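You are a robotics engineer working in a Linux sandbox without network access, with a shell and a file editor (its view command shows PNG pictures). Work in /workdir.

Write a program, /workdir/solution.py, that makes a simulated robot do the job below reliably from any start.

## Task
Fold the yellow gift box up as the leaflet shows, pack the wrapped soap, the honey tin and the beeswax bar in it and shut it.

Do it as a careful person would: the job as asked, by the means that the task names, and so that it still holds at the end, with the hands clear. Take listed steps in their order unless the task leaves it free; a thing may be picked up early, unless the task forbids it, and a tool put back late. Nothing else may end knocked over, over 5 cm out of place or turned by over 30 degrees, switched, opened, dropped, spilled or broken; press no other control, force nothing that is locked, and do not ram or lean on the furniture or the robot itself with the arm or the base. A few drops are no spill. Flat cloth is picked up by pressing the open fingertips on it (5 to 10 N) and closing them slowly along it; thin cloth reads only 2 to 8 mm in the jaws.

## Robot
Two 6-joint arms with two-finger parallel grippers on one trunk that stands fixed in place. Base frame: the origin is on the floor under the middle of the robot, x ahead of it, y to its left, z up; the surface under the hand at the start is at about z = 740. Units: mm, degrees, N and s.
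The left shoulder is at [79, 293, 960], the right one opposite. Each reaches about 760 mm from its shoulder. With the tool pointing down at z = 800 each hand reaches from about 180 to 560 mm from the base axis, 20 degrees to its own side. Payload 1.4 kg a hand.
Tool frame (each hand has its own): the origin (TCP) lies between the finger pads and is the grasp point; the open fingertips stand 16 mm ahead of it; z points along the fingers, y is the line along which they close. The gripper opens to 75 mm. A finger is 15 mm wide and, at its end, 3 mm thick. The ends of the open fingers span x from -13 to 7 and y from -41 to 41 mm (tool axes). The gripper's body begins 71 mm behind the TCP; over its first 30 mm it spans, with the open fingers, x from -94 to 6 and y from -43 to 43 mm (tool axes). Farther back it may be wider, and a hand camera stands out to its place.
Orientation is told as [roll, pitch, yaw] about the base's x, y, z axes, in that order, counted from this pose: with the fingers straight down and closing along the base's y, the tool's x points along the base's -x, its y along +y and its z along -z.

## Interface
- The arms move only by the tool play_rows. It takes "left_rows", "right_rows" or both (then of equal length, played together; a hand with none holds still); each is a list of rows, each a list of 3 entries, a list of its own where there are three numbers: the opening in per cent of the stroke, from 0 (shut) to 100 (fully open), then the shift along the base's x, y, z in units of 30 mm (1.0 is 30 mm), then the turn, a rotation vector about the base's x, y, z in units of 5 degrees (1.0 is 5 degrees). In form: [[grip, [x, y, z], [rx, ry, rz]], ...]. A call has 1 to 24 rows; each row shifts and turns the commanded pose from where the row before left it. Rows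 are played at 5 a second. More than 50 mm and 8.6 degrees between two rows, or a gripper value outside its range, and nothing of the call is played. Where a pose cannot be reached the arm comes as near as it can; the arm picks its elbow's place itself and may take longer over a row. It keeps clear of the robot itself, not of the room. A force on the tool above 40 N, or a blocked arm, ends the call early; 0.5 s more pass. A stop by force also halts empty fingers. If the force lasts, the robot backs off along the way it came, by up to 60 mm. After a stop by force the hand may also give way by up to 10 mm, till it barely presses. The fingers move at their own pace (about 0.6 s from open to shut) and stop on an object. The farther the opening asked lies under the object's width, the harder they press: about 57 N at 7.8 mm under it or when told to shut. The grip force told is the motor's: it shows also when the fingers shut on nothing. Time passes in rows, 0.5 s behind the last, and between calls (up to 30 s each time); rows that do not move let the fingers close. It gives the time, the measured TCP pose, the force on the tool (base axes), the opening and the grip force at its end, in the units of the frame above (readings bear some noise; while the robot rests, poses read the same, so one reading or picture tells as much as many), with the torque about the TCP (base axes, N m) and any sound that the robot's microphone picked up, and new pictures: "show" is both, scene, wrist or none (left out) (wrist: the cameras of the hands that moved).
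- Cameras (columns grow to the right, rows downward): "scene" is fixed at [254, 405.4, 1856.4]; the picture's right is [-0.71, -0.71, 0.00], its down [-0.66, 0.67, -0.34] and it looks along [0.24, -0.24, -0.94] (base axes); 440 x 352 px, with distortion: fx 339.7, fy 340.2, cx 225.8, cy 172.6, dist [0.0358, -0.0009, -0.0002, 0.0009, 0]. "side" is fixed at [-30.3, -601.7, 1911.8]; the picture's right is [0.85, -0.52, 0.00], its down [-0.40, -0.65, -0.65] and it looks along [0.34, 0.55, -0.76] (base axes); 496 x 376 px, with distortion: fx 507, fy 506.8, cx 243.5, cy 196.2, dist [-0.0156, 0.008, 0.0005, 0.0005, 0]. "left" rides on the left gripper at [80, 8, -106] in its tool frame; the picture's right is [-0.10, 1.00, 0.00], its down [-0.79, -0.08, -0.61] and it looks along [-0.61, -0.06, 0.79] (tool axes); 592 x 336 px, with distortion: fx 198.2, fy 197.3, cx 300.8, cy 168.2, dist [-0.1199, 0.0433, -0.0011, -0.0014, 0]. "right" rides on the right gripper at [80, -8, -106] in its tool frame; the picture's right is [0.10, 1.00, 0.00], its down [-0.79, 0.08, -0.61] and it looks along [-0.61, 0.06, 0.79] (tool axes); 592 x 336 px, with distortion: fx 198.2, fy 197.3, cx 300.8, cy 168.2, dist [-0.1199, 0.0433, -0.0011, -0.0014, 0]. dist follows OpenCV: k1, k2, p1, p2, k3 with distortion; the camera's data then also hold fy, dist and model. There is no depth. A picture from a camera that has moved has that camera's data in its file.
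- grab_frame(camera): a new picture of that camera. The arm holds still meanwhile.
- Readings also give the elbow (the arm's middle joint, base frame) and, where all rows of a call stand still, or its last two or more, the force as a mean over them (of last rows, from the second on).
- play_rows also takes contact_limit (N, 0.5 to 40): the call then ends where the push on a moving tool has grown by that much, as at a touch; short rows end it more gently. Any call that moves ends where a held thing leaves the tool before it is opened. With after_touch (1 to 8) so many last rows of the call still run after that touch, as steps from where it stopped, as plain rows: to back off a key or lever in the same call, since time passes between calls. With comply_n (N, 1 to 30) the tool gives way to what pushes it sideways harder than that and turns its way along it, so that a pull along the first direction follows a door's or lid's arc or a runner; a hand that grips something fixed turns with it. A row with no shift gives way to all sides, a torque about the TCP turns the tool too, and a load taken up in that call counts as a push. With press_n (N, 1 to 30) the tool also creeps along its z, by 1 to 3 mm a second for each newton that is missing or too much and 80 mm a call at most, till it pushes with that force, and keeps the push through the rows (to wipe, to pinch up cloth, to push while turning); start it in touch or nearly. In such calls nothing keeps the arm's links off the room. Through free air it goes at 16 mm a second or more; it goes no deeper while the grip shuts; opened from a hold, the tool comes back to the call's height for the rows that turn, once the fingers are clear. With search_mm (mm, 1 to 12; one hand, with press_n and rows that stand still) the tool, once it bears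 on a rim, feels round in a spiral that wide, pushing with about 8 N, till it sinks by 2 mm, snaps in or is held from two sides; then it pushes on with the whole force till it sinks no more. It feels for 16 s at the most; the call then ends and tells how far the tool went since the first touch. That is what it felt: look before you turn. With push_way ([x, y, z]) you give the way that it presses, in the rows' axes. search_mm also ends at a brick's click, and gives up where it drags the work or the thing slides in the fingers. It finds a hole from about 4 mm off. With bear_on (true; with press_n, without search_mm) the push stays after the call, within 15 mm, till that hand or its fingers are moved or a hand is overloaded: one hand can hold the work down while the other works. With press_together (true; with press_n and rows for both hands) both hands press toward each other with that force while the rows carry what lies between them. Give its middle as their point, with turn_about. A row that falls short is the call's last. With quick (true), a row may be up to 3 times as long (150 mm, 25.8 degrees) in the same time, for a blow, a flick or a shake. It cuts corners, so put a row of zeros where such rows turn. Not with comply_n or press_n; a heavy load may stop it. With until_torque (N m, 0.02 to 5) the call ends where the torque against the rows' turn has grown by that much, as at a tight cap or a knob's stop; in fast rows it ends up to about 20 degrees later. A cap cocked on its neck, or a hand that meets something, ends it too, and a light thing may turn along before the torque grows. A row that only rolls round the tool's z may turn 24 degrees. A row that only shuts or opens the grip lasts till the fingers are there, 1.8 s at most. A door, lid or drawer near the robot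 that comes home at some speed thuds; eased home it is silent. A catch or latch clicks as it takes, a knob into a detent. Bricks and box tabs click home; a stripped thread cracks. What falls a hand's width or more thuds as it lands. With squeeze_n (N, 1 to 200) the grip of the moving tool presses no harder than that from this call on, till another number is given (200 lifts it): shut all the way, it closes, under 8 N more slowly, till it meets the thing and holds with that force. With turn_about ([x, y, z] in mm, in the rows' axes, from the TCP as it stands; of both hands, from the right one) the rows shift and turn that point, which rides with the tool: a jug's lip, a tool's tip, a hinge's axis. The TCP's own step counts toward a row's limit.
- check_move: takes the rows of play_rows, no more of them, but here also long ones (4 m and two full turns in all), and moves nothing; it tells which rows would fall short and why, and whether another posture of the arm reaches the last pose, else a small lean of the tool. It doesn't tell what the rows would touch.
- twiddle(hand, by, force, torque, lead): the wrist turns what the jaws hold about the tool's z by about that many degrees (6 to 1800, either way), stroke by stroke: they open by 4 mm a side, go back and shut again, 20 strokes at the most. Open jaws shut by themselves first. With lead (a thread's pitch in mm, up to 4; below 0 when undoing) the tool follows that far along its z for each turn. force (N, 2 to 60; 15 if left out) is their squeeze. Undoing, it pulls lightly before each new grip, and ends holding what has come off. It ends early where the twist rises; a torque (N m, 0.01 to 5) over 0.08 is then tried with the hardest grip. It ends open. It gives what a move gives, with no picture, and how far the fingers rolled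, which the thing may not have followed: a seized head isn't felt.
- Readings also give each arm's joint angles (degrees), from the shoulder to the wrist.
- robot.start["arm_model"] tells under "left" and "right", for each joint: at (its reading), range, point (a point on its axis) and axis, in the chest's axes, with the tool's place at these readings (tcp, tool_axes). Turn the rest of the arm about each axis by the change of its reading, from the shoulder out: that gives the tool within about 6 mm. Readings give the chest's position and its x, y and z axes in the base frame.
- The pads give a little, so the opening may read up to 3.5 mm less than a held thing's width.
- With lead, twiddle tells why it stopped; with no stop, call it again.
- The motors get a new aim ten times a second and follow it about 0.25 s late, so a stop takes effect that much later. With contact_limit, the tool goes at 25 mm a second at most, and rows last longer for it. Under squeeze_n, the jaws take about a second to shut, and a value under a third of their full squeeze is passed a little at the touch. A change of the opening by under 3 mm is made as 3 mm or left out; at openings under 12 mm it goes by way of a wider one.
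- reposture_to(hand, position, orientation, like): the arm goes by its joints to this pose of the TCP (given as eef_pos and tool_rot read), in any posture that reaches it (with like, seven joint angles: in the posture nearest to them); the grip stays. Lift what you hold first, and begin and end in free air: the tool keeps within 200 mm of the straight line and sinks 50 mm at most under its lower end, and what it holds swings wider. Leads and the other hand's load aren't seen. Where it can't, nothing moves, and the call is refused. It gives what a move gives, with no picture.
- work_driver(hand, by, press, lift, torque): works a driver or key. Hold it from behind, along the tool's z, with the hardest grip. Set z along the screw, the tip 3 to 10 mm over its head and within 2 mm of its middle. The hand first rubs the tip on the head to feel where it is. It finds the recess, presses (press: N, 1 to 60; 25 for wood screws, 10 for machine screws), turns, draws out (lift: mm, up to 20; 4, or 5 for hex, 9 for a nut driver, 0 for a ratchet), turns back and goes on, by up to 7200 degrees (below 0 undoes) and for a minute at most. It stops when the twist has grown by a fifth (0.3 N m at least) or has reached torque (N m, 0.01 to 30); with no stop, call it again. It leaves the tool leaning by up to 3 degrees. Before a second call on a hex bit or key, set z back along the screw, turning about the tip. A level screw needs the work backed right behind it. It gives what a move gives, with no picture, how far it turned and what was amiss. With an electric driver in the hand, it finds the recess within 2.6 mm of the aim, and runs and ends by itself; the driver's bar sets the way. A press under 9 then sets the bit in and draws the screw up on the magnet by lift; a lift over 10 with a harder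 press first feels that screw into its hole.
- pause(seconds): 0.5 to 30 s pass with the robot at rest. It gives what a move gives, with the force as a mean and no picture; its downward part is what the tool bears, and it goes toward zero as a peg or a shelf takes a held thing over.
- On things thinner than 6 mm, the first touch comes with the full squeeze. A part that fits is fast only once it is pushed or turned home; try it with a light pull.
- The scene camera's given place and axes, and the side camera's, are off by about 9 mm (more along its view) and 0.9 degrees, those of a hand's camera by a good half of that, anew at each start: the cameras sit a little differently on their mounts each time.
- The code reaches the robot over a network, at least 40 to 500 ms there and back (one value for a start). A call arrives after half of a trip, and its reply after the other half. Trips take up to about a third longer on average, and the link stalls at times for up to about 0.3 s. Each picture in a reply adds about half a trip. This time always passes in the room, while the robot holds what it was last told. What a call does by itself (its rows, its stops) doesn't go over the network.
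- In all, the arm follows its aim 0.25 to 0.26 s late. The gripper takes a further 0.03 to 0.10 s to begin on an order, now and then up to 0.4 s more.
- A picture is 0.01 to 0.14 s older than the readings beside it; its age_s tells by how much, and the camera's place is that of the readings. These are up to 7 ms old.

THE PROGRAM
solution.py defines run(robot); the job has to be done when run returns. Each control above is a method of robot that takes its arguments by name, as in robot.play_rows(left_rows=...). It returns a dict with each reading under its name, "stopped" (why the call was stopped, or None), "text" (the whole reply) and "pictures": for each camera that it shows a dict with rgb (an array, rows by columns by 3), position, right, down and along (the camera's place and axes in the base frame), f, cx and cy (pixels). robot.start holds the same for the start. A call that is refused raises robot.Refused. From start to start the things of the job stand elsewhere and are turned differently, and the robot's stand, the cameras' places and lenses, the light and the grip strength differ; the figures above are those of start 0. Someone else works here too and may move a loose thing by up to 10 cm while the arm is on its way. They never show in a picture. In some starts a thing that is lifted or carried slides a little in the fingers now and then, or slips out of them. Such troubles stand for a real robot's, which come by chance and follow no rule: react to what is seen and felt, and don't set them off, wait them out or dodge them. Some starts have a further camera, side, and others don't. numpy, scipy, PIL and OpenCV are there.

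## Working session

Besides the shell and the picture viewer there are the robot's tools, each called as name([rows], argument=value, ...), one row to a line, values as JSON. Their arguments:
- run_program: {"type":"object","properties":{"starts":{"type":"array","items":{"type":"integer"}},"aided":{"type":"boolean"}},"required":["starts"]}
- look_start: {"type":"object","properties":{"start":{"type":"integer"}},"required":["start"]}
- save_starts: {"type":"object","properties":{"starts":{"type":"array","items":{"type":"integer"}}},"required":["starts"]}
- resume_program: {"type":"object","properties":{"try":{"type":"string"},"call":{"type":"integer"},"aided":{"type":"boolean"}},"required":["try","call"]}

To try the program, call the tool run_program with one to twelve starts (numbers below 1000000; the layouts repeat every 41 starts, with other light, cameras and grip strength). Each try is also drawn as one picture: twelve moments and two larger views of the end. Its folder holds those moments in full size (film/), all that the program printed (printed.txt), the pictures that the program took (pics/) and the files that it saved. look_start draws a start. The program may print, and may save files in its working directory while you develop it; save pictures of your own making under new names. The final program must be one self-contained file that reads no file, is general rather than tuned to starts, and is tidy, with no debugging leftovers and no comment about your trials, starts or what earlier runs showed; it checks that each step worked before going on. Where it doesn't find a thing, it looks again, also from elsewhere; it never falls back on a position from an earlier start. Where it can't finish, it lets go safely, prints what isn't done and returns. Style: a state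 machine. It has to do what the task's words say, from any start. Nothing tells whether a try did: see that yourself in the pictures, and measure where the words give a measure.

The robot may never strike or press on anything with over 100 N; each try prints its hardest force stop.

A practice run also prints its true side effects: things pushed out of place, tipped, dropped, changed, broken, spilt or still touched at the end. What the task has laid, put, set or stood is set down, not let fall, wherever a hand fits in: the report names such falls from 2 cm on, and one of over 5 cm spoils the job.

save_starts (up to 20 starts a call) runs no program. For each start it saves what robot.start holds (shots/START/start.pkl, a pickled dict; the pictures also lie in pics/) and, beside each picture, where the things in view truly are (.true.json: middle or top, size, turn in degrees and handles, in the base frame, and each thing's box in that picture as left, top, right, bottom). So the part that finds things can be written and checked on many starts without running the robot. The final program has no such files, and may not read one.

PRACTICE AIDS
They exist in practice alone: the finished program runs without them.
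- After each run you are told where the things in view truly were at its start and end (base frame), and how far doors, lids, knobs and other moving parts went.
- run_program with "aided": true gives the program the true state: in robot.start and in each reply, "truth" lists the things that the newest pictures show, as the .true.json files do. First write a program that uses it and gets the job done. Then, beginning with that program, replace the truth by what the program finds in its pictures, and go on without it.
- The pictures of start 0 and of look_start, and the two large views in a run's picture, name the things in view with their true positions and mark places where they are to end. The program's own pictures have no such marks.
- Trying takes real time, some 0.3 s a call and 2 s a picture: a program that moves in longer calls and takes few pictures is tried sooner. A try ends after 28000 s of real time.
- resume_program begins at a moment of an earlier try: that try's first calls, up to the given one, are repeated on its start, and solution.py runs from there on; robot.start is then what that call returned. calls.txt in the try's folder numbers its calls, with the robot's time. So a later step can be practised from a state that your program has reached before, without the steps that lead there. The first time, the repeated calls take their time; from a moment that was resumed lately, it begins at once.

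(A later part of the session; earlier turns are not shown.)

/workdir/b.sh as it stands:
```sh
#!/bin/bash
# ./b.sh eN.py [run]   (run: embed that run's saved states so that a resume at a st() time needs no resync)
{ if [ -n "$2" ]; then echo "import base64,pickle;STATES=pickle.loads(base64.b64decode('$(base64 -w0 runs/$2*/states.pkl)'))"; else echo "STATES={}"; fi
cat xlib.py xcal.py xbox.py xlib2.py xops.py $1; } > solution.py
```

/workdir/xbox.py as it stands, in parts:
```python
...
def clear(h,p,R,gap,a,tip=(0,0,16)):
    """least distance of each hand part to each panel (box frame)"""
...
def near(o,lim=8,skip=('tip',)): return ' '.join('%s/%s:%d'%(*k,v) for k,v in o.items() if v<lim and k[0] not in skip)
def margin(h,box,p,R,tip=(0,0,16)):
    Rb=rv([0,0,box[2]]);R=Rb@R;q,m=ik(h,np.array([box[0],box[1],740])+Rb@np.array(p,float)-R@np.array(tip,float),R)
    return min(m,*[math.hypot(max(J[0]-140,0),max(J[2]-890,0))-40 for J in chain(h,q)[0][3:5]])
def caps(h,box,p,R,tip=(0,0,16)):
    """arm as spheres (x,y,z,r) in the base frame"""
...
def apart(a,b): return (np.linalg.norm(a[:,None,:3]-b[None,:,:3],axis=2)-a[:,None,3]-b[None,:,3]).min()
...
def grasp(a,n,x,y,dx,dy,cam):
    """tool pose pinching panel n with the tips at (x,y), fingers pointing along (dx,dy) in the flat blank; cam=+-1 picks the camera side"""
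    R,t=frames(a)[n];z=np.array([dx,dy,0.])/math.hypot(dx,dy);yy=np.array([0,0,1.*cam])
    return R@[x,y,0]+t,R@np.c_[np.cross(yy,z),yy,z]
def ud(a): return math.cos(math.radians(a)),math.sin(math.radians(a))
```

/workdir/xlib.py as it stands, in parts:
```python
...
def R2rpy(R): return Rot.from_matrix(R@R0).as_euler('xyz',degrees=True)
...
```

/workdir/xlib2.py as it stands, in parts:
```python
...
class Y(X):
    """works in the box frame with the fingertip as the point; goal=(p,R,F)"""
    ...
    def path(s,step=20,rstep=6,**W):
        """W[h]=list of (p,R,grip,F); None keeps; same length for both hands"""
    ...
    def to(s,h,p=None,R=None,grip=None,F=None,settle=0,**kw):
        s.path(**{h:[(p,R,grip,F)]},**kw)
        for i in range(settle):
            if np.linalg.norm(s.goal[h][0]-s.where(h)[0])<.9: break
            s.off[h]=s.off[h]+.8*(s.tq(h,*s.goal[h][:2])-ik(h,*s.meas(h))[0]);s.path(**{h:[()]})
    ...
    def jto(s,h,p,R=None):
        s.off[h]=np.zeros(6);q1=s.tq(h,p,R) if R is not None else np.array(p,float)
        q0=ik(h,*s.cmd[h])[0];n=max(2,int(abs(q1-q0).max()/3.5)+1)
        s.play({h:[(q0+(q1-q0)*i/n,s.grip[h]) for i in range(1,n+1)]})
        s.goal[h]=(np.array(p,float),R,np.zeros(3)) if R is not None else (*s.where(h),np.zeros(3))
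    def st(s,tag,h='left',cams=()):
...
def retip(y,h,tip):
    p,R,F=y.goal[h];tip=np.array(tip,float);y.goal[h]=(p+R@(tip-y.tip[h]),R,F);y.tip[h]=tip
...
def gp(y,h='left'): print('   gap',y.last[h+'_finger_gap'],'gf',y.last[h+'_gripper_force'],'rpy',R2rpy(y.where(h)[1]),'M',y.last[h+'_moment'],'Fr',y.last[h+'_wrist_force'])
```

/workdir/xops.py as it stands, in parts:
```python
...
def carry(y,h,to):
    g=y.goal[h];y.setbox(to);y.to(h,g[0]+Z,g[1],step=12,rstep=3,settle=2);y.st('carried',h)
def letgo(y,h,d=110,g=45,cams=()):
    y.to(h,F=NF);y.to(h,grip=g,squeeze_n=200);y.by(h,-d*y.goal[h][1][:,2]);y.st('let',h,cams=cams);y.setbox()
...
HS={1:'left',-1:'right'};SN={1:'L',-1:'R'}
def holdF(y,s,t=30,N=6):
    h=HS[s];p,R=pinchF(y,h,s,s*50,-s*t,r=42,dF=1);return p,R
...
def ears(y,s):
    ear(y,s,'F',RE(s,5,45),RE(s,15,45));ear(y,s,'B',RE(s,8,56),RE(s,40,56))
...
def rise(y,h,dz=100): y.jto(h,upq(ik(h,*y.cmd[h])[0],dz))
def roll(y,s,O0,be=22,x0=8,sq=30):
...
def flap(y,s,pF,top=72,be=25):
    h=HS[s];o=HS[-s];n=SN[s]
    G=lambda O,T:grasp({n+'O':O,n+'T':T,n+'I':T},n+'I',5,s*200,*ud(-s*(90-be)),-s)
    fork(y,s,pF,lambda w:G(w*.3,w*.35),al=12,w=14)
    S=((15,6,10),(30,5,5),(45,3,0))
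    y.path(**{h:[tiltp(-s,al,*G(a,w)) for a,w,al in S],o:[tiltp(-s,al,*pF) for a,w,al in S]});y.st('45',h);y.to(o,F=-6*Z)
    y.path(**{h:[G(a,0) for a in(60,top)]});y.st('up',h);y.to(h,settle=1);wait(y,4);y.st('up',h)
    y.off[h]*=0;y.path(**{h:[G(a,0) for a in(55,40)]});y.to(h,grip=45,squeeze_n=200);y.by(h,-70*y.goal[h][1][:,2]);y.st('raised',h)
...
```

resume_program(try="033_start0", call=66, aided=true)

```text
start 0: the program ran to its end; ended at 298 s after 88 calls; force stops 0; side effects: gift box front is still touched; picture: runs/040_start0/film.png
truly, at the start (base frame, mm): yellow gift box middle [371.0, 201.0, 741.0], turned -100.0 degrees; wrapped soap middle [510.0, -228.0, 756.0], turned -108.0 degrees; yellow gift box inside top [375.0, 200.0, 743.0], turned -100.0 degrees; honey tin middle [338.0, -181.0, 757.0], turned -105.0 degrees; beeswax bar middle [425.0, -204.0, 756.0], turned -101.0 degrees; goods board middle [425.0, -204.0, 744.0], turned -105.0 degrees; yellow gift box front wall middle [284.0, 216.0, 741.0], turned to 0.0 degrees (shut 90.0, open 0.0); yellow gift box back wall middle [458.0, 186.0, 741.0], turned to -0.0 degrees (shut 90.0, open 0.0); yellow gift box right outer wall middle [349.0, 78.0, 741.0], turned to -0.0 degrees (shut 90.0, open 0.0); yellow gift box right front ear middle [267.0, 110.0, 741.0], turned to -0.0 degrees (shut 90.0, open 0.0); yellow gift box right back ear middle [437.0, 80.0, 741.0], turned to 0.0 degrees (shut 90.0, open 0.0); yellow gift box left front ear middle [304.0, 322.0, 741.0], turned to -0.0 degrees (shut 90.0, open 0.0); yellow gift box left outer wall middle [392.0, 324.0, 741.0], turned to -0.0 degrees (shut 90.0, open 0.0); yellow gift box right wall top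 middle [342.0, 39.0, 741.0], turned to 0.0 degrees (shut 90.0, open 0.0); yellow gift box left back ear middle [474.0, 292.0, 741.0], turned to 0.0 degrees (shut 90.0, open 0.0); yellow gift box left wall top middle [399.0, 363.0, 741.0], turned to 0.0 degrees (shut 90.0, open 0.0)
truly, at the end (base frame, mm): yellow gift box middle [398.0, 166.0, 742.0], turned -90.0 degrees; wrapped soap middle [510.0, -228.0, 756.0], turned -108.0 degrees; yellow gift box inside top [402.0, 166.0, 743.0], turned -90.0 degrees; honey tin middle [338.0, -181.0, 757.0], turned -105.0 degrees; beeswax bar middle [425.0, -204.0, 756.0], turned -101.0 degrees; yellow gift box front wall middle [347.0, 166.0, 778.0], turned to 89.6 degrees (shut 90.0, open 0.0); yellow gift box left front ear middle [341.0, 273.0, 777.0], turned to -12.3 degrees (shut 90.0, open 0.0); yellow gift box left outer wall middle [398.0, 291.0, 742.0], turned to 0.5 degrees (shut 90.0, open 0.0); yellow gift box back wall middle [471.0, 166.0, 772.0], turned to 55.9 degrees (shut 90.0, open 0.0); yellow gift box left wall top middle [398.0, 331.0, 743.0], turned to 1.2 degrees (shut 90.0, open 0.0); yellow gift box left back ear middle [469.0, 274.0, 771.0], turned to 1.0 degrees (shut 90.0, open 0.0); yellow gift box right front ear middle [370.0, 78.0, 777.0], turned to 83.7 degrees (shut 90.0, open 0.0); yellow gift box left inner wall middle [398.0, 370.0, 745.0], turned to 1.2 degrees (shut 90.0, open 0.0); yellow gift box right back ear middle [452.0, 75.0, 783.0], turned to 73.3 degrees (shut 90.0, open 0.0); yellow gift box right inner wall middle [399.0, -17.0, 808.0], turned to -0.2 degrees (shut 90.0, open 0.0); yellow gift box right outer wall middle [399.0, 47.0, 763.0], turned to 35.1 degrees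 (shut 90.0, open 0.0)
truly, parts that move: yellow gift box front wall turns from 90 (shut) to 0 (open) degrees: 0 at the start, 0 to 91.5 on the way, 89.6 at the end; yellow gift box back wall turns from 90 (shut) to 0 (open) degrees: -0 at the start, -0.9 to 79.6 on the way, 55.9 at the end; yellow gift box right outer wall turns from 90 (shut) to 0 (open) degrees: -0 at the start, -0 to 70.6 on the way, 35.1 at the end; yellow gift box right front ear turns from 90 (shut) to 0 (open) degrees: -0 at the start, -12.5 to 133.2 on the way, 83.7 at the end; yellow gift box right back ear turns from 90 (shut) to 0 (open) degrees: 0 at the start, 0 to 126.5 on the way, 73.3 at the end; yellow gift box left front ear turns from 90 (shut) to 0 (open) degrees: -0 at the start, -12.3 to -0 on the way, -12.3 at the end; yellow gift box left outer wall turns from 90 (shut) to 0 (open) degrees: -0 at the start, -0 to 10.6 on the way, 0.5 at the end; yellow gift box right wall top turns from 90 (shut) to 0 (open) degrees: 0 at the start, 0 to 9.2 on the way, 0.1 at the end
, 743, 0, 1)
240.0_ear r [-25.7 -65.8  26.7] goal [-21.2 -64.3  27.7] F [-0.5  3.3 -1.5] B=59.3 F=89.6 LBe=1.0 LFe=-12.3 LT=0.9 RFe=133.0 (398, 170, 742, 1, 0)
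247.5_ear r [-20.6 -61.1  28.1] goal [-21.2 -64.3  27.7] F [-0.7  1.4 -1. ] B=59.3 F=89.6 LBe=1.0 LFe=-12.3 LT=0.9 RFe=132.9 (398, 170, 741, 0, 0)
249.4_out r [ -29.4 -142.9   74.5] goal [ -30.2 -145.9   77.2] F [-1.  -3.1  1.7] B=59.3 F=89.6 LBe=1.0 LFe=-12.3 LT=0.9 RFe=77.9 (398, 170, 741, 0, 0)
257.8_ear r [ 43.9 -65.1  40.7] goal [ 38.6 -64.3  39.4] F [ 2.1  4.1 -2.6] B=55.8 F=89.6 LFe=-12.3 LO=0.4 LT=0.9 Lid=-11.2 RBe=125.2 RFe=77.9 RW=6.3 (398, 170, 741, 0, 0)
265.2_ear r [ 37.5 -62.5  37.7] goal [ 38.6 -64.3  39.4] F [-0.5 -0.5  0.7] B=55.8 F=89.6 LFe=-12.3 LO=0.4 LT=0.9 Lid=-11.2 RBe=125.7 RFe=77.9 RW=6.3 (398, 170, 741, 0, 0)
267.1_out r [  -1.8 -139.5   79.5] goal [  -2.1 -142.5   80.5] F [-2.7 -4.4  2.8] B=55.8 F=89.6 LBe=1.0 LFe=-12.3 LO=0.4 LT=0.9 RBe=73.3 RFe=77.9 (398, 170, 741, 0, 0)
270.4_tilted l [-53.7  50.9  55.6] goal [-52.2  55.   51.5] F [ 0.7 -0.3 -0.1] B=55.9 F=90.0 LBe=1.1 LFe=-12.3 LO=2.9 LT=5.8 RBe=73.3 RFe=77.9 (399, 167, 765, 0, 10)
277.5_forked r [   4.4 -193.    60. ] goal [   5.  -193.4   61.3] F [-0.1 -0.   0.4] B=55.9 F=89.9 LBe=1.1 LFe=-12.3 LO=2.8 LT=5.7 RBe=73.3 RFe=77.9 (399, 167, 765, 0, 10)
279.2_pinch r [   4.4 -189.3   69.4] goal [   5.  -189.3   74.9] F [-0.1  0.1 -0.3] B=55.9 F=89.9 LBe=1.1 LFe=-12.3 LO=2.8 LT=5.7 RBe=73.3 RFe=77.9 RI=7.0 RO=3.2 RT=6.5 (399, 167, 765, 0, 10)
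   gap 2.8 gf 16.9 rpy [ 66.  -10.3 -22.9] M [-0.03, 0.02, 0.13] Fr [2.3, -0.9, -0.2]
281.1_45 r [   3.7 -171.3   70.9] goal [   5.  -164.5   83. ] F [ 0.1  1.4 -0.7] B=55.9 F=88.3 LBe=1.0 LFe=-12.3 LO=0.6 LT=1.2 RBe=73.3 RFe=82.2 RI=8.1 RO=36.4 RT=9.2 (400, 166, 744, 0, 2)
284.1_up r [   3.9 -129.7  102.3] goal [   5.  -122.8  107.7] F [0.1 1.  0. ] B=55.9 F=89.1 LFe=-12.3 LO=0.6 LT=1.2 RBe=74.6 RFe=87.2 RI=2.6 RO=66.8 RT=3.9 RW=6.3 (399, 166, 742, 0, 1)
290.6_up r [   3.5 -124.9  104.3] goal [   5.  -122.8  107.7] F [0.1 1.3 0.3] B=55.9 F=89.1 LFe=-12.3 LO=0.5 LT=1.2 RBe=77.1 RFe=87.6 RI=0.8 RO=70.6 RT=2.0 RW=6.3 (399, 166, 742, 0, 0)
295.1_raised r [ -22.7 -220.9  114.5] goal [ -24.6 -222.5  114.1] F [-1.1 -1.9  1.2] B=55.9 F=89.5 LBe=1.0 LFe=-12.3 LI=1.2 LO=0.5 LT=1.2 RFe=83.6 RO=35.6 (399, 166, 742, 0, 0)
297.4_end l [-55.1  43.8  41. ] goal [-52.2  45.   43.5] F [-0.3  0.1 -4.4] B=55.9 F=89.6 LBe=1.0 LFe=-12.3 LI=1.2 LO=0.5 LT=1.2 RBe=73.3 RFe=83.7 RO=35.1 (398, 166, 742, 0, 0)
```

```bash
cd /workdir; grep -v "^   gap" runs/040*/printed.txt | head -16 | cut -c1-230; tail -1 runs/040*/calls.txt
```

```text
restored
146.1_pinched l [-51.3  44.7  42.3] goal [-52.1  45.   43.5] F [-0.1 -0.   0.2] F=89.5 LFe=-12.2 RFe=-12.2 (408, 179, 742, -9, 0)
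149.8_carried l [-52.1  45.1  44.5] goal [-52.1  45.   44.5] F [-0.3 -0.1  1.5] F=88.9 LFe=-12.2 RFe=-12.2 (401, 281, 743, -30, 1)
152.4_tilted l [-51.9  57.9  55.6] goal [-52.1  56.8  52.6] F [ 0.4 -0.2  0.1] F=91.1 LBe=4.0 LFe=-12.3 LI=1.2 LO=10.2 LT=2.1 RFe=-12.2 (403, 285, 768, -30, 14)
163.3_forked r [172.6 -86.5  45.5] goal [172.  -86.3  45. ] F [-0.3  0.6 -0.6] F=91.1 LBe=4.0 LFe=-12.3 LO=10.2 LT=2.1 RFe=-12.2 (403, 285, 768, -30, 14)
165.0_pinch r [173.  -85.3  46.5] goal [172.  -85.2  47.9] F [-0.3  0.6 -0.7] B=-0.9 F=89.2 LBe=9.5 LFe=-12.3 LO=10.6 LT=2.1 RFe=-12.2 RW=9.3 (403, 285, 766, -30, 13)
166.6_low r [168.4 -90.4  33.8] goal [167.2 -91.1  35.6] F [-0.1  1.4 -0.8] B=4.2 F=91.5 LBe=1.3 LFe=-12.3 LO=1.2 LT=1.2 Lid=6.5 RFe=-12.2 RW=19.0 (400, 282, 745, -31, 2)
170.1_let l [-54.5  43.4 111.4] goal [-53.1  45.  113.5] F [-0.4  0.2  2.1] B=4.2 F=88.1 LFe=-12.3 LO=1.2 LT=1.2 Lid=6.5 RFe=-12.2 RW=19.1 (400, 282, 745, -31, 2)
180.2_hold l [ -2.4 141.7  -0.3] goal [  0. 140.   3.] F [  0.   -0.1 -17.3] B=6.5 F=88.1 LBe=1.5 LFe=-12.3 LI=1.2 LO=2.2 LT=1.1 Lid=6.6 RW=17.5 (399, 283, 745, -31, 2)
184.7_top r [ -7.6 -92.9 106.2] goal [ -8.5 -92.   99.8] F [-2.3 12.2 -7.1] LBe=1.1 LFe=-12.3 LI=1.2 LT=1.1 LW=1.2 Lid=-24.9 RFe=-12.2 RW=1.3 (398, 285, 741, -31, 0)
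192.4_top r [ -8.  -92.9 105.9] goal [ -8.5 -92.   99.8] F [-2.3 12.  -7. ] LBe=1.0 LFe=-12.3 LI=1.2 LT=1.1 LW=1.2 Lid=-25.5 RFe=-12.2 RW=1.3 (398, 285, 741, -31, 0)
197.3_back r [  89.8 -165.6  133.5] goal [  90.4 -169.3  137.2] F [ 0.  -3.8  1.4] B=68.4 F=88.1 LBe=1.0 LFe=-12.3 LI=1.2 LT=1.1 LW=1.2 RW=6.3 (400, 285, 741, -31, 0)
201.2_end l [-25.  156.6  70.9] goal [-25.  160.5  75.6] F [-0.3  0.4  1.3] F=88.1 LBe=1.0 LFe=-12.3 LI=1.2 LT=1.1 LW=1.2 RW=6.3 (400, 285, 742, -31, 0)
222.8_pinched l [-52.9  45.6  41.2] goal [-52.2  45.   43.5] F [ 0.  -0.3 -0.4] B=67.8 F=89.1 LBe=1.0 LFe=-12.3 LI=1.2 LT=1.1 LW=1.2 Lid=-9.0 RFe=-12.2 (399, 285, 741, -31, 0)
227.9_carried l [-51.9  45.3  44.3] goal [-52.2  45.   44.5] F [-0.1 -1.  -0.2] B=59.2 F=87.9 LBe=1.0 LFe=-12.3 LI=1.0 LT=0.9 LW=1.1 Lid=-11.2 RFe=-12.2 (402, 168, 743, 0, 1)
240.0_ear r [-25.7 -65.8  26.7] goal [-21.2 -64.3  27.7] F [-0.5  3.3 -1.5] B=59.3 F=89.6 LBe=1.0 LFe=-12.3 LT=0.9 RFe=133.0 (398, 170, 742, 1, 0)
154 297.6 s grab_frame
```

```bash
cd /workdir; cat >> xops.py <<'E'
def earhold(y,s,B0,e0,pit=40):
    h=HS[s];y.grip[h]=55;retip(y,h,[0,0,16]);n=SN[s]+'Be'
    G=lambda B,e:grasp({'B':B,n:e},n,51.5+46,s*113,*ud(180-s*pit if 0 else 180+s*pit),s)
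    p,R=G(B0,e0);print(R2rpy(R),R[:,0]);y.jto(h,p-90*R[:,2],R);y.to(h,p-45*R[:,2],settle=2);y.to(h,p);y.to(h,grip=0,squeeze_n=200);y.st('earpinch',h);gp(y,h)
    y.path(**{h:[(*G(B0+(90-B0)*t,e0+(89-e0)*min(1,2*t)),None,-Z*6*t) for t in(.25,.5,.75,1)]});y.st('B90',h)
    y.to(h,F=-14*Z);y.st('B90',h)
def latch(y,s,x0):
    h=HS[s]
    y.to(h,[x0,s*85,28],grip=0,squeeze_n=200);y.st('sq',h);gp(y,h)
    for f in(10,3): y.path(**{h:[(),(),()]},squeeze_n=f)
    y.to(h,F=-15*Z);y.st('dn',h);gp(y,h)
E
cat > o7.py <<'E'
for f in('xlib','xcal','xbox','xops','xvec'): exec(open(f+'.py').read())
A={'F':89,'RFe':84,'RBe':73,'RO':35,'LFe':84,'LO':35,'Lid':-11}
for s in(1,):
 for cam in(1,-1):
  for a in(180-40,180+40):
    for B,e in((56,73),(90,89)):
        p,R=grasp({'B':B,'LBe':e},'LBe',97.5,113,*ud(a),cam);print(cam,a,p,R[:,2],R[:,0],near(clear('left',p,R,3 if B>80 else 41,{**A,'B':B,'LBe':e}),10),margin('left',(430,170,10),p,R),apart(caps('left',(430,170,10),p,R),caps('right',(430,170,10),*grasp(A,'F',-93.5,-50,*ud(30),-1))))
print(near(clear('right',*grasp(A,'F',-93.5,-50,*ud(30),-1),34,{**A,'B':56}),10))
E
python o7.py
```

```text
1 140 [54.9 93.1 54.7] [-0.9  0.2 -0.3] [ 0.2 -0.2 -0.9] fing/B:0 fing/Lid:0 fing/LW:0 body/Lid:-1 body/Tk:-1 body/LW:-1 cam/table:-3 -106.91372503957666 88.13867967542149
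1 140 [23.4 85.4 47.5] [-0.6  0.  -0.8] [ 0.8 -0.  -0.6] fing/B:-1 fing/Lid:2 fing/LBe:0 fing/LW:2 body/Lid:0 body/Tk:0 body/LW:-1 -52.305309829136235 55.660568604028356
1 220 [54.9 93.1 54.7] [ 0.1 -0.2 -1. ] [ 1.  -0.2  0.1]  -58.13410075253378 80.72533650167662
1 220 [23.4 85.4 47.5] [ 0.6 -0.  -0.8] [ 0.8 -0.   0.6] fing/F:0 fing/LFe:-1 fing/LBe:0 body/F:5 -42.38408761014412 41.79485600283746
-1 140 [54.9 93.1 54.7] [-0.9  0.2 -0.3] [-0.2  0.2  0.9] fing/B:0 fing/Lid:0 fing/LW:0 body/table:-19 body/Lid:0 cam/Lid:9 cam/Tk:6 -144.06020274259015 77.74468578109929
-1 140 [23.4 85.4 47.5] [-0.6  0.  -0.8] [-0.8  0.   0.6] fing/B:0 fing/Lid:-1 fing/LBe:0 fing/LW:0 body/Lid:6 body/LW:7 cam/Tk:9 -38.427868594223696 86.87513938014362
-1 220 [54.9 93.1 54.7] [ 0.1 -0.2 -1. ] [-1.   0.2 -0.1]  43.31133167978841 90.13131565702486
-1 220 [23.4 85.4 47.5] [ 0.6 -0.  -0.8] [-0.8  0.  -0.6] fing/LFe:8 fing/LBe:0 36.829891495824995 44.17413440293278
fing/RFe:9
```

```bash
cd /workdir; sed -i 's/ud(180-s\*pit if 0 else 180+s\*pit),s)/ud(180+s*pit),-s)/; s/p,R=G(B0,e0);print(R2rpy(R),R\[:,0\]);/p,R=G(B0,e0);/' xops.py
cat > e22.py <<'E'
def run(robot):
    y=Y(robot)
    pF=holdF(y,-1);letgo(y,'left',80);rise(y,'left')
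    carry(y,'right',(430,170,10));y.to('right',pF[0],F=-8*Z)
    ears(y,1);flap(y,1,pF);rise(y,'left');y.st('a',cams=['left'])
    earhold(y,1,56,73)
    letgo(y,'right',80);rise(y,'right',60)
    roll(y,-1,35,be=32,x0=5);latch(y,-1,5)
    y.st('first',cams=['left'])
E
./b.sh e22.py 040
```

```text
(no output)
```

resume_program(try="040_start0", call=153, aided=true)

```text
start 0: the program crashed; ended at 337 s after 24 calls; force stops 0; side effects: gift box front is still touched; picture: runs/041_start0/film.png
truly, at the start (base frame, mm): yellow gift box middle [371.0, 201.0, 741.0], turned -100.0 degrees; wrapped soap middle [510.0, -228.0, 756.0], turned -108.0 degrees; yellow gift box inside top [375.0, 200.0, 743.0], turned -100.0 degrees; honey tin middle [338.0, -181.0, 757.0], turned -105.0 degrees; beeswax bar middle [425.0, -204.0, 756.0], turned -101.0 degrees; goods board middle [425.0, -204.0, 744.0], turned -105.0 degrees; yellow gift box front wall middle [284.0, 216.0, 741.0], turned to 0.0 degrees (shut 90.0, open 0.0); yellow gift box back wall middle [458.0, 186.0, 741.0], turned to -0.0 degrees (shut 90.0, open 0.0); yellow gift box right outer wall middle [349.0, 78.0, 741.0], turned to -0.0 degrees (shut 90.0, open 0.0); yellow gift box right front ear middle [267.0, 110.0, 741.0], turned to -0.0 degrees (shut 90.0, open 0.0); yellow gift box right back ear middle [437.0, 80.0, 741.0], turned to 0.0 degrees (shut 90.0, open 0.0); yellow gift box left front ear middle [304.0, 322.0, 741.0], turned to -0.0 degrees (shut 90.0, open 0.0); yellow gift box left outer wall middle [392.0, 324.0, 741.0], turned to -0.0 degrees (shut 90.0, open 0.0); yellow gift box right wall top middle [342.0, 39.0, 741.0], turned to 0.0 degrees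 (shut 90.0, open 0.0); yellow gift box left back ear middle [474.0, 292.0, 741.0], turned to 0.0 degrees (shut 90.0, open 0.0); yellow gift box left wall top middle [399.0, 363.0, 741.0], turned to 0.0 degrees (shut 90.0, open 0.0)
truly, at the end (base frame, mm): yellow gift box middle [437.0, 131.0, 752.0], turned -139.0 degrees; wrapped soap middle [510.0, -228.0, 756.0], turned -108.0 degrees; yellow gift box inside top [440.0, 128.0, 754.0], turned -139.0 degrees; honey tin middle [338.0, -181.0, 757.0], turned -105.0 degrees; beeswax bar middle [425.0, -204.0, 756.0], turned -101.0 degrees; yellow gift box front wall middle [382.0, 189.0, 775.0], turned to 39.0 degrees (shut 90.0, open 0.0); yellow gift box right outer wall middle [344.0, 49.0, 742.0], turned to 7.1 degrees (shut 90.0, open 0.0); yellow gift box right front ear middle [324.0, 117.0, 780.0], turned to 78.2 degrees (shut 90.0, open 0.0); yellow gift box right back ear middle [415.0, 14.0, 776.0], turned to 75.3 degrees (shut 90.0, open 0.0); yellow gift box right wall top middle [314.0, 22.0, 742.0], turned to 0.8 degrees (shut 90.0, open 0.0); yellow gift box left front ear middle [461.0, 261.0, 784.0], turned to -12.2 degrees (shut 90.0, open 0.0); yellow gift box right inner wall middle [285.0, -4.0, 743.0], turned to 0.9 degrees (shut 90.0, open 0.0); yellow gift box back wall middle [492.0, 66.0, 769.0], turned to 26.3 degrees (shut 90.0, open 0.0); yellow gift box left outer wall middle [530.0, 213.0, 768.0], turned to 0.4 degrees (shut 90.0, open 0.0); yellow gift box right lid wing middle [464.0, -63.0, 788.0], turned to 7.6 degrees (shut 90.0, open 0.0); yellow gift box lid middle [542.0, 3.0, 798.0], turned to -10.4 degrees (shut 90.0, open 0.0)
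truly, parts that move: yellow gift box front wall turns from 90 (shut) to 0 (open) degrees: 0 at the start, 0 to 91.5 on the way, 39 at the end; yellow gift box back wall turns from 90 (shut) to 0 (open) degrees: -0 at the start, -0.9 to 79.6 on the way, 26.3 at the end; yellow gift box right outer wall turns from 90 (shut) to 0 (open) degrees: -0 at the start, -2.5 to 70.1 on the way, 7.1 at the end; yellow gift box right front ear turns from 90 (shut) to 0 (open) degrees: -0 at the start, -12.3 to 134.6 on the way, 78.2 at the end; yellow gift box right back ear turns from 90 (shut) to 0 (open) degrees: 0 at the start, 0 to 130.1 on the way, 75.3 at the end; yellow gift box left front ear turns from 90 (shut) to 0 (open) degrees: -0 at the start, -12.3 to -0 on the way, -12.2 at the end; yellow gift box left outer wall turns from 90 (shut) to 0 (open) degrees: -0 at the start, -0 to 10.6 on the way, 0.4 at the end; yellow gift box right wall top turns from 90 (shut) to 0 (open) degrees: 0 at the start, 0 to 8.4 on the way, 0.8 at the end
0 RBe=73.5 RFe=79.6 RO=32.4 (415, 213, 742, 4, 0)
   gap 0.0 gf 43.7 rpy [  1.  -31.5  88.9] M [1.67, -0.2, 0.23] Fr [-7.8, -20.3, 13.0]
TEXT ['left hand out of reach, approached as far as the arm can: row 2 (row 2: the arm would meet the other arm; short by 21.0 mm and 0.0 degrees)']
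316.2_let l [-56.5  95.3  36.6] goal [-56.5  95.3  36.6] F [0. 0. 0.] B=56.7 F=87.4 LBe=1.0 LFe=-12.3 LT=0.9 RBe=73.5 RFe=79.6 RO=32.0 (413, 213, 741, 4, 0)
TEXT ['left hand out of reach, approached as far as the arm can: row 1 (row 1: the arm would meet the other arm; short by 13.0 mm and 0.0 degrees)']
320.7_carried r [-75.  -97.2  31.5] goal [-71.7 -91.2  44.5] F [-0.4 -0.6  1.7] B=56.7 F=86.9 LBe=1.0 LFe=-12.2 LT=0.9 RBe=73.5 RFe=78.5 RO=21.7 (412, 212, 742, 5, 0)
335.9_ear l [-52.2  43.1  48.8] goal [-22.5  64.3  29.2] F [18.5 18.6  3.2] B=26.3 F=39.0 LFe=-12.2 LO=0.4 Lid=-10.4 RBe=75.3 RFe=78.2 RI=1.0 RO=7.1 RT=0.8 RW=7.6 (437, 131, 752, -49, 7)
Traceback (most recent call last):
  File "solution.py", line 398, in run
    ears(y,1);flap(y,1,pF);rise(y,'left');y.st('a',cams=['left'])
    ~~~~^^^^^
  File "solution.py", line 308, in ears
    ear(y,s,'F',RE(s,5,45),RE(s,15,45));ear(y,s,'B',RE(s,8,56),RE(s,40,56))
    ~~~^^^^^^^^^^^^^^^^^^^^^^^^^^^^^^^^
  File "solution.py", line 304, in ear
    y.path(**{h:[(P(e),mix(Ra,Rb,(e-30)/75),None,Fn(e)) for e in range(0,top+1,15)]});y.st('ear',h);y.to(h,settle=2);wait(y,T);y.st('ear',h)
                                                                                                    ~~~~^^^^^^^^^^^^
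  File "solution.py", line 234, in to
    s.off[h]=s.off[h]+.8*(s.tq(h,*s.goal[h][:2])-ik(h,*s.meas(h))[0]);s.path(**{h:[()]})
                                                                      ~~~~~~^^^^^^^^^^^^
  File "solution.py", line 229, in path
    s.play(Q,**kw)
    ~~~~~~^^^^^^^^
  File "solution.py", line 208, in play
    s.last=s.r.play_rows(**{h+'_rows':rows[h][i:i+24] for h in Q},**kw)
           ~~~~~~~~~~~~~^^^^^^^^^^^^^^^^^^^^^^^^^^^^^^^^^^^^^^^^^^^^^^^
Refused: row 1 steps farther than a row can; nothing moved
```

```bash
cd /workdir; sed -i "s/pF=holdF(y,-1);letgo(y,'left',80);rise(y,'left')/letgo(y,'left',80);rise(y,'left');park(y,'left');pF=holdF(y,-1)/" e22.py; ./b.sh e22.py 040
```

```text
(no output)
```

resume_program(try="040_start0", call=153, aided=true)

```text
start 0: the program ran to its end; ended at 442 s after 83 calls; force stops 0; side effects: gift box right front ear is still touched; gift box right back ear is still touched; gift box left back ear is still touched; picture: runs/042_start0/film.png
truly, at the start (base frame, mm): yellow gift box middle [371.0, 201.0, 741.0], turned -100.0 degrees; wrapped soap middle [510.0, -228.0, 756.0], turned -108.0 degrees; yellow gift box inside top [375.0, 200.0, 743.0], turned -100.0 degrees; honey tin middle [338.0, -181.0, 757.0], turned -105.0 degrees; beeswax bar middle [425.0, -204.0, 756.0], turned -101.0 degrees; goods board middle [425.0, -204.0, 744.0], turned -105.0 degrees; yellow gift box front wall middle [284.0, 216.0, 741.0], turned to 0.0 degrees (shut 90.0, open 0.0); yellow gift box back wall middle [458.0, 186.0, 741.0], turned to -0.0 degrees (shut 90.0, open 0.0); yellow gift box right outer wall middle [349.0, 78.0, 741.0], turned to -0.0 degrees (shut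 90.0, open 0.0); yellow gift box right front ear middle [267.0, 110.0, 741.0], turned to -0.0 degrees (shut 90.0, open 0.0); yellow gift box right back ear middle [437.0, 80.0, 741.0], turned to 0.0 degrees (shut 90.0, open 0.0); yellow gift box left front ear middle [304.0, 322.0, 741.0], turned to -0.0 degrees (shut 90.0, open 0.0); yellow gift box left outer wall middle [392.0, 324.0, 741.0], turned to -0.0 degrees (shut 90.0, open 0.0); yellow gift box right wall top middle [342.0, 39.0, 741.0], turned to 0.0 degrees (shut 90.0, open 0.0); yellow gift box left back ear middle [474.0, 292.0, 741.0], turned to 0.0 degrees (shut 90.0, open 0.0); yellow gift box left wall top middle [399.0, 363.0, 741.0], turned to 0.0 degrees (shut 90.0, open 0.0)
truly, at the end (base frame, mm): yellow gift box middle [434.0, 167.0, 741.0], turned -80.0 degrees; wrapped soap middle [510.0, -228.0, 756.0], turned -108.0 degrees; yellow gift box inside top [437.0, 168.0, 743.0], turned -80.0 degrees; honey tin middle [338.0, -181.0, 757.0], turned -105.0 degrees; beeswax bar middle [425.0, -204.0, 756.0], turned -101.0 degrees; yellow gift box right front ear middle [417.0, 76.0, 778.0], turned to 83.8 degrees (shut 90.0, open 0.0); yellow gift box left back ear middle [445.0, 256.0, 775.0], turned to 88.4 degrees (shut 90.0, open 0.0); yellow gift box right back ear middle [476.0, 86.0, 775.0], turned to 84.1 degrees (shut 90.0, open 0.0); yellow gift box right outer wall middle [455.0, 44.0, 742.0], turned to 1.1 degrees (shut 90.0, open 0.0); yellow gift box left front ear middle [386.0, 249.0, 778.0], turned to 80.9 degrees (shut 90.0, open 0.0); yellow gift box left outer wall middle [413.0, 284.0, 762.0], turned to 33.5 degrees (shut 90.0, open 0.0); yellow gift box left wall top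 middle [407.0, 317.0, 784.0], turned to 1.2 degrees (shut 90.0, open 0.0); yellow gift box right wall top middle [462.0, 5.0, 743.0], turned to 0.2 degrees (shut 90.0, open 0.0); yellow gift box left lid wing middle [469.0, 279.0, 863.0], turned to 1.0 degrees (shut 90.0, open 0.0); yellow gift box back wall middle [483.0, 176.0, 778.0], turned to 92.7 degrees (shut 90.0, open 0.0); yellow gift box left inner wall middle [401.0, 348.0, 807.0], turned to 1.3 degrees (shut 90.0, open 0.0)
truly, parts that move: yellow gift box front wall turns from 90 (shut) to 0 (open) degrees: 0 at the start, 0 to 89.5 on the way, 80.9 at the end; yellow gift box back wall turns from 90 (shut) to 0 (open) degrees: -0 at the start, -0 to 92.8 on the way, 92.7 at the end; yellow gift box right outer wall turns from 90 (shut) to 0 (open) degrees: -0 at the start, -0 to 35.4 on the way, 1.1 at the end; yellow gift box right front ear turns from 90 (shut) to 0 (open) degrees: -0 at the start, -0 to 84.6 on the way, 83.8 at the end; yellow gift box right back ear turns from 90 (shut) to 0 (open) degrees: 0 at the start, 0 to 84.1 on the way, 84.1 at the end; yellow gift box left front ear turns from 90 (shut) to 0 (open) degrees: -0 at the start, -13.3 to 138.2 on the way, 80.9 at the end; yellow gift box left outer wall turns from 90 (shut) to 0 (open) degrees: -0 at the start, -2.1 to 65.5 on the way, 33.5 at the end; yellow gift box right wall top turns from 90 (shut) to 0 (open) degrees: 0 at the start, 0 to 0.2 on the way, 0.2 at the end
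-13.7] M [0.25, 0.04, -0.19] Fr [2.1, -0.7, 3.8]
412.0_B90 l [18.8 84.4 47.3] goal [23.4 85.4 47.5] F [  4.5  -0.5 -10.7] B=92.8 F=80.8 LBe=88.1 LFe=80.9 LI=1.3 LO=33.5 LT=1.3 LW=1.0 RBe=76.6 RFe=78.4 (434, 167, 742, 10, 0)
413.6_B90 l [17.1 84.5 45.1] goal [23.4 85.4 47.5] F [  3.4  -0.3 -17.4] B=92.8 F=80.7 LBe=88.1 LFe=80.9 LI=1.3 LO=33.5 LT=1.3 LW=1.0 RBe=76.6 RFe=78.4 (434, 167, 741, 10, 0)
417.6_let r [-64.7 -92.6 106.8] goal [-68.9 -90.  111.4] F [-0.7 -0.5  0.9] B=92.8 F=80.9 LBe=88.1 LFe=80.9 LI=1.3 LO=33.5 LT=1.3 LW=1.0 Lid=-11.3 RFe=78.4 RW=6.3 (434, 167, 742, 10, 0)
429.5_r1 r [  4.4 -62.9 124.2] goal [  5.  -67.6 123.4] F [ 0.3  0.  -0.5] B=92.8 F=80.9 LBe=88.0 LFe=80.9 LI=1.3 LO=33.5 LT=1.2 LW=1.0 RBe=76.5 RFe=78.4 RW=6.3 (434, 167, 742, 11, 0)
430.8_r2 r [  4.7 -41.   78.9] goal [  5.  -38.2  83.4] F [ 0.4  0.3 -0.7] B=92.8 LBe=88.0 LFe=80.9 LI=1.3 LO=33.5 LT=1.2 LW=1.0 Lid=-11.3 RBe=76.5 RFe=78.4 RW=6.3 (434, 167, 742, 11, 0)
432.2_r3 r [  2.7 -64.2  51.2] goal [  5. -61.  55.] F [ 0.8  0.6 -1. ] B=92.7 F=80.9 LBe=88.0 LFe=80.9 LO=33.5 LT=1.2 LW=1.0 RBe=76.5 RFe=78.4 RW=6.3 (434, 167, 742, 11, 0)
433.1_r4 r [  6.1 -65.9  35.1] goal [  5. -61.  35.] F [ 0.8  1.  -1.5] B=92.7 F=80.9 LBe=88.0 LFe=80.9 LI=1.3 LO=33.5 LT=1.2 LW=1.0 RBe=76.6 RFe=78.4 (434, 167, 742, 11, 0)
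434.3_r5 r [  5.9 -74.2  22.5] goal [  5. -72.  28.] F [0.2 0.4 0.3] B=92.7 F=80.9 LBe=88.0 LFe=80.9 LO=33.5 LT=1.2 LW=1.0 RBe=78.2 RFe=78.6 (435, 168, 742, 11, 0)
   gap 39.4 gf 0.1 rpy [ -0.5 -31.7  -0.2] M [-0.08, -0.01, -0.05] Fr [3.8, 5.5, -0.9]
435.2_r6 r [  7.4 -80.6  20.4] goal [  5. -79.  24.] F [ 0.2  0.7 -0.6] B=92.7 LBe=88.0 LFe=80.9 LI=1.3 LO=33.5 LT=1.2 LW=1.0 RBe=78.8 RFe=79.1 (435, 168, 742, 11, 0)
   gap 25.7 gf 0.7 rpy [ -0.7 -32.4  -0.5] M [-0.06, 0.02, -0.05] Fr [3.0, 3.8, -0.6]
436.6_sq r [  5.6 -87.2  21.1] goal [  5. -85.  28.] F [-0.2  0.4  0.7] B=92.7 LBe=88.1 LFe=80.9 LI=1.3 LO=33.5 LT=1.2 LW=1.0 RBe=83.9 RFe=84.3 RO=0.8 (434, 167, 742, 11, 0)
   gap 2.5 gf 56.8 rpy [ -1.  -31.7   1.2] M [0.04, -0.15, 0.23] Fr [3.2, 2.1, 0.4]
441.7_dn r [ -4.8 -87.8   2.7] goal [  5. -85.  28.] F [-2.8 -1.4 -7.9] B=92.7 LBe=88.4 LFe=80.9 LI=1.3 LO=33.5 LT=1.2 LW=1.0 RBe=84.1 RFe=83.8 RO=1.1 (434, 167, 741, 10, 0)
   gap 3.7 gf 4.4 rpy [ -0.2 -29.5   0.2] M [0.11, 0.15, 0.09] Fr [0.6, -0.9, 8.3]
441.7_first l [13.5 88.4 44.9] goal [20.  89.  47.5] F [  2.5  -0.2 -16.6] B=92.7 LBe=88.4 LFe=80.9 LI=1.3 LO=33.5 LT=1.2 LW=1.0 RBe=84.1 RFe=83.8 RO=1.1 (434, 167, 741, 10, 0)
```

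```bash
cd /workdir; grep -v "^   gap" runs/042*/printed.txt | head -22 | cut -c1-215; ls runs/042*/film
```

```text
303.9_let l [-30.7   8.5 118.4] goal [-28.5   8.8 121.1] F [-0.2  0.5  1.8] B=56.4 F=88.1 LBe=1.0 LFe=-12.3 LO=0.4 LT=1.2 LW=1.1 Lid=-11.3 RBe=73.6 RFe=81.0 (400, 167, 741, 0, 0)
325.4_pinched r [-57.2 -47.5  43.6] goal [-58.1 -50.   43. ] F [ 0.2  0.2 -0.6] B=56.7 F=80.7 LFe=-12.3 Lid=-11.3 RBe=73.6 RFe=78.5 RO=33.0 RW=6.3 (402, 166, 742, 0, 0)
328.8_carried r [-56.9 -48.5  43.6] goal [-58.1 -50.   44. ] F [ 0.3 -0.4 -0.4] B=56.9 F=81.1 LFe=-12.3 Lid=-11.3 RBe=73.6 RFe=78.5 RO=33.0 RW=6.3 (430, 170, 742, 11, 0)
339.0_ear l [-27.3  61.7  28. ] goal [-25.6  64.3  32. ] F [-0.8 -2.1 -1. ] B=57.0 F=80.5 LBe=1.0 LFe=137.8 LI=1.2 LT=1.1 RBe=73.6 RFe=78.5 RO=33.0 (432, 169, 742, 10, 0)
346.4_ear l [-28.2  62.3  31.8] goal [-25.6  64.3  32. ] F [-1.1  0.   0.1] B=57.0 F=80.5 LBe=1.0 LFe=137.7 LI=1.2 LT=1.1 RBe=73.6 RFe=78.5 RO=33.0 (432, 169, 742, 10, 0)
348.4_out l [-35.2 144.6  79.4] goal [-34.6 145.9  82.2] F [-0.5  1.2  1.2] F=80.5 LBe=1.0 LFe=80.9 LI=1.2 LT=1.1 RBe=73.6 RFe=78.5 RO=33.0 (432, 169, 742, 10, 0)
358.2_ear l [32.8 64.9 38.1] goal [34.2 64.3 37.6] F [ 2.2 -2.6 -1.1] B=60.8 F=80.5 LBe=121.3 LFe=80.9 LO=0.5 LT=1.1 LW=1.1 RBe=73.6 RFe=78.5 RO=31.9 (432, 169, 741, 10, 0)
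365.6_ear l [34.3 63.6 36.6] goal [34.2 64.3 37.6] F [ 1.2 -1.4 -0.7] B=60.8 F=80.5 LBe=124.2 LFe=80.9 LO=0.5 LT=1.1 LW=1.1 RBe=73.6 RFe=78.5 RO=31.9 (432, 169, 741, 10, 0)
367.6_out l [ -6.2 141.8  77.5] goal [ -6.6 142.5  78.4] F [-1.4  1.4  1.1] F=80.5 LBe=72.4 LFe=80.9 LI=1.2 LO=0.5 LT=1.1 LW=1.1 RBe=73.6 RFe=78.5 RO=31.9 (432, 169, 742, 10, 0)
370.9_tilted r [-57.  -58.6  50.6] goal [-58.1 -59.8  49.9] F [-0.2 -0.7  0.8] B=60.8 F=80.5 LBe=72.4 LFe=80.9 LI=1.1 LO=0.4 LT=1.1 RBe=73.5 RFe=78.4 RO=31.9 (432, 167, 759, 10, 11)
381.6_forked l [  3.1 192.6  59.4] goal [  5.  193.4  61.3] F [-0.1 -0.1  0.2] B=60.8 F=80.6 LBe=72.4 LFe=80.9 LI=-1.1 LO=-2.1 LT=-1.4 RBe=73.5 RFe=78.4 RO=31.9 (432, 167, 758, 10, 11)
383.4_pinch l [  4.3 189.1  73.6] goal [  5.  189.3  74.9] F [-0.5 -0.2  0.1] B=60.8 F=80.6 LBe=72.4 LFe=80.9 LI=3.0 LO=6.3 LT=3.1 RBe=73.5 RFe=78.4 RO=31.9 (432, 166, 758, 10, 11)
385.3_45 l [  4.6 167.3  79.5] goal [  5.  164.5  83. ] F [ 0.5 -1.4 -0.9] B=60.8 F=81.3 LBe=72.4 LFe=80.9 LI=6.7 LO=36.5 LT=7.7 RBe=73.5 RFe=78.4 RO=31.9 (432, 166, 743, 10, 0)
388.3_up l [  3.6 129.5 106.3] goal [  5.  122.8 107.7] F [ 0.6 -1.8 -2. ] F=81.5 LBe=72.7 LFe=82.6 LI=5.4 LO=61.3 LT=6.4 LW=1.1 RBe=73.5 RFe=78.4 RO=31.9 (433, 166, 742, 10, 0)
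394.8_up l [  3.9 124.7 108.6] goal [  5.  122.8 107.7] F [ 1.5 -2.5 -2.8] F=81.2 LBe=75.4 LFe=83.6 LI=3.0 LO=65.5 LT=4.4 LW=1.1 RBe=73.5 RFe=78.4 RO=31.9 (433, 166, 741, 10, 0)
399.4_raised l [-25.6 220.5 110.4] goal [-24.6 222.5 114.1] F [-0.4  1.3  1.4] B=60.4 F=81.1 LFe=80.9 LI=1.3 LO=33.7 LT=1.3 RBe=73.5 RFe=78.4 RO=31.9 (433, 166, 741, 10, 0)
401.3_a l [-56.7 204.9 210.4] goal [-56.7 204.9 210.4] F [0.6 0.1 0.3] B=60.4 F=81.1 LBe=72.4 LFe=80.9 LI=1.3 LO=33.7 RBe=73.5 RFe=78.4 RO=31.9 (433, 166, 741, 10, 0)
409.7_earpinch l [53.2 90.6 57.8] goal [54.9 93.1 54.7] F [ 0.4 -0.1 -2. ] B=59.9 F=80.7 LBe=72.3 LFe=80.9 LI=1.3 LO=33.5 LT=1.3 LW=1.0 RFe=78.4 RO=31.9 (434, 167, 742, 11, 0)
412.0_B90 l [18.8 84.4 47.3] goal [23.4 85.4 47.5] F [  4.5  -0.5 -10.7] B=92.8 F=80.8 LBe=88.1 LFe=80.9 LI=1.3 LO=33.5 LT=1.3 LW=1.0 RBe=76.6 RFe=78.4 (434, 167, 742, 10, 0)
413.6_B90 l [17.1 84.5 45.1] goal [23.4 85.4 47.5] F [  3.4  -0.3 -17.4] B=92.8 F=80.7 LBe=88.1 LFe=80.9 LI=1.3 LO=33.5 LT=1.3 LW=1.0 RBe=76.6 RFe=78.4 (434, 167, 741, 10, 0)
417.6_let r [-64.7 -92.6 106.8] goal [-68.9 -90.  111.4] F [-0.7 -0.5  0.9] B=92.8 F=80.9 LBe=88.1 LFe=80.9 LI=1.3 LO=33.5 LT=1.3 LW=1.0 Lid=-11.3 RFe=78.4 RW=6.3 (434, 167, 742, 10, 0)
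429.5_r1 r [  4.4 -62.9 124.2] goal [  5.  -67.6 123.4] F [ 0.3  0.  -0.5] B=92.8 F=80.9 LBe=88.0 LFe=80.9 LI=1.3 LO=33.5 LT=1.2 LW=1.0 RBe=76.5 RFe=78.4 RW=6.3 (434, 167, 742, 11, 0)
00_296s.png
01_311s.png
02_311s.png
03_328s.png
04_346s.png
05_366s.png
06_366s.png
07_385s.png
08_406s.png
09_430s.png
10_430s.png
11_442s.png
```

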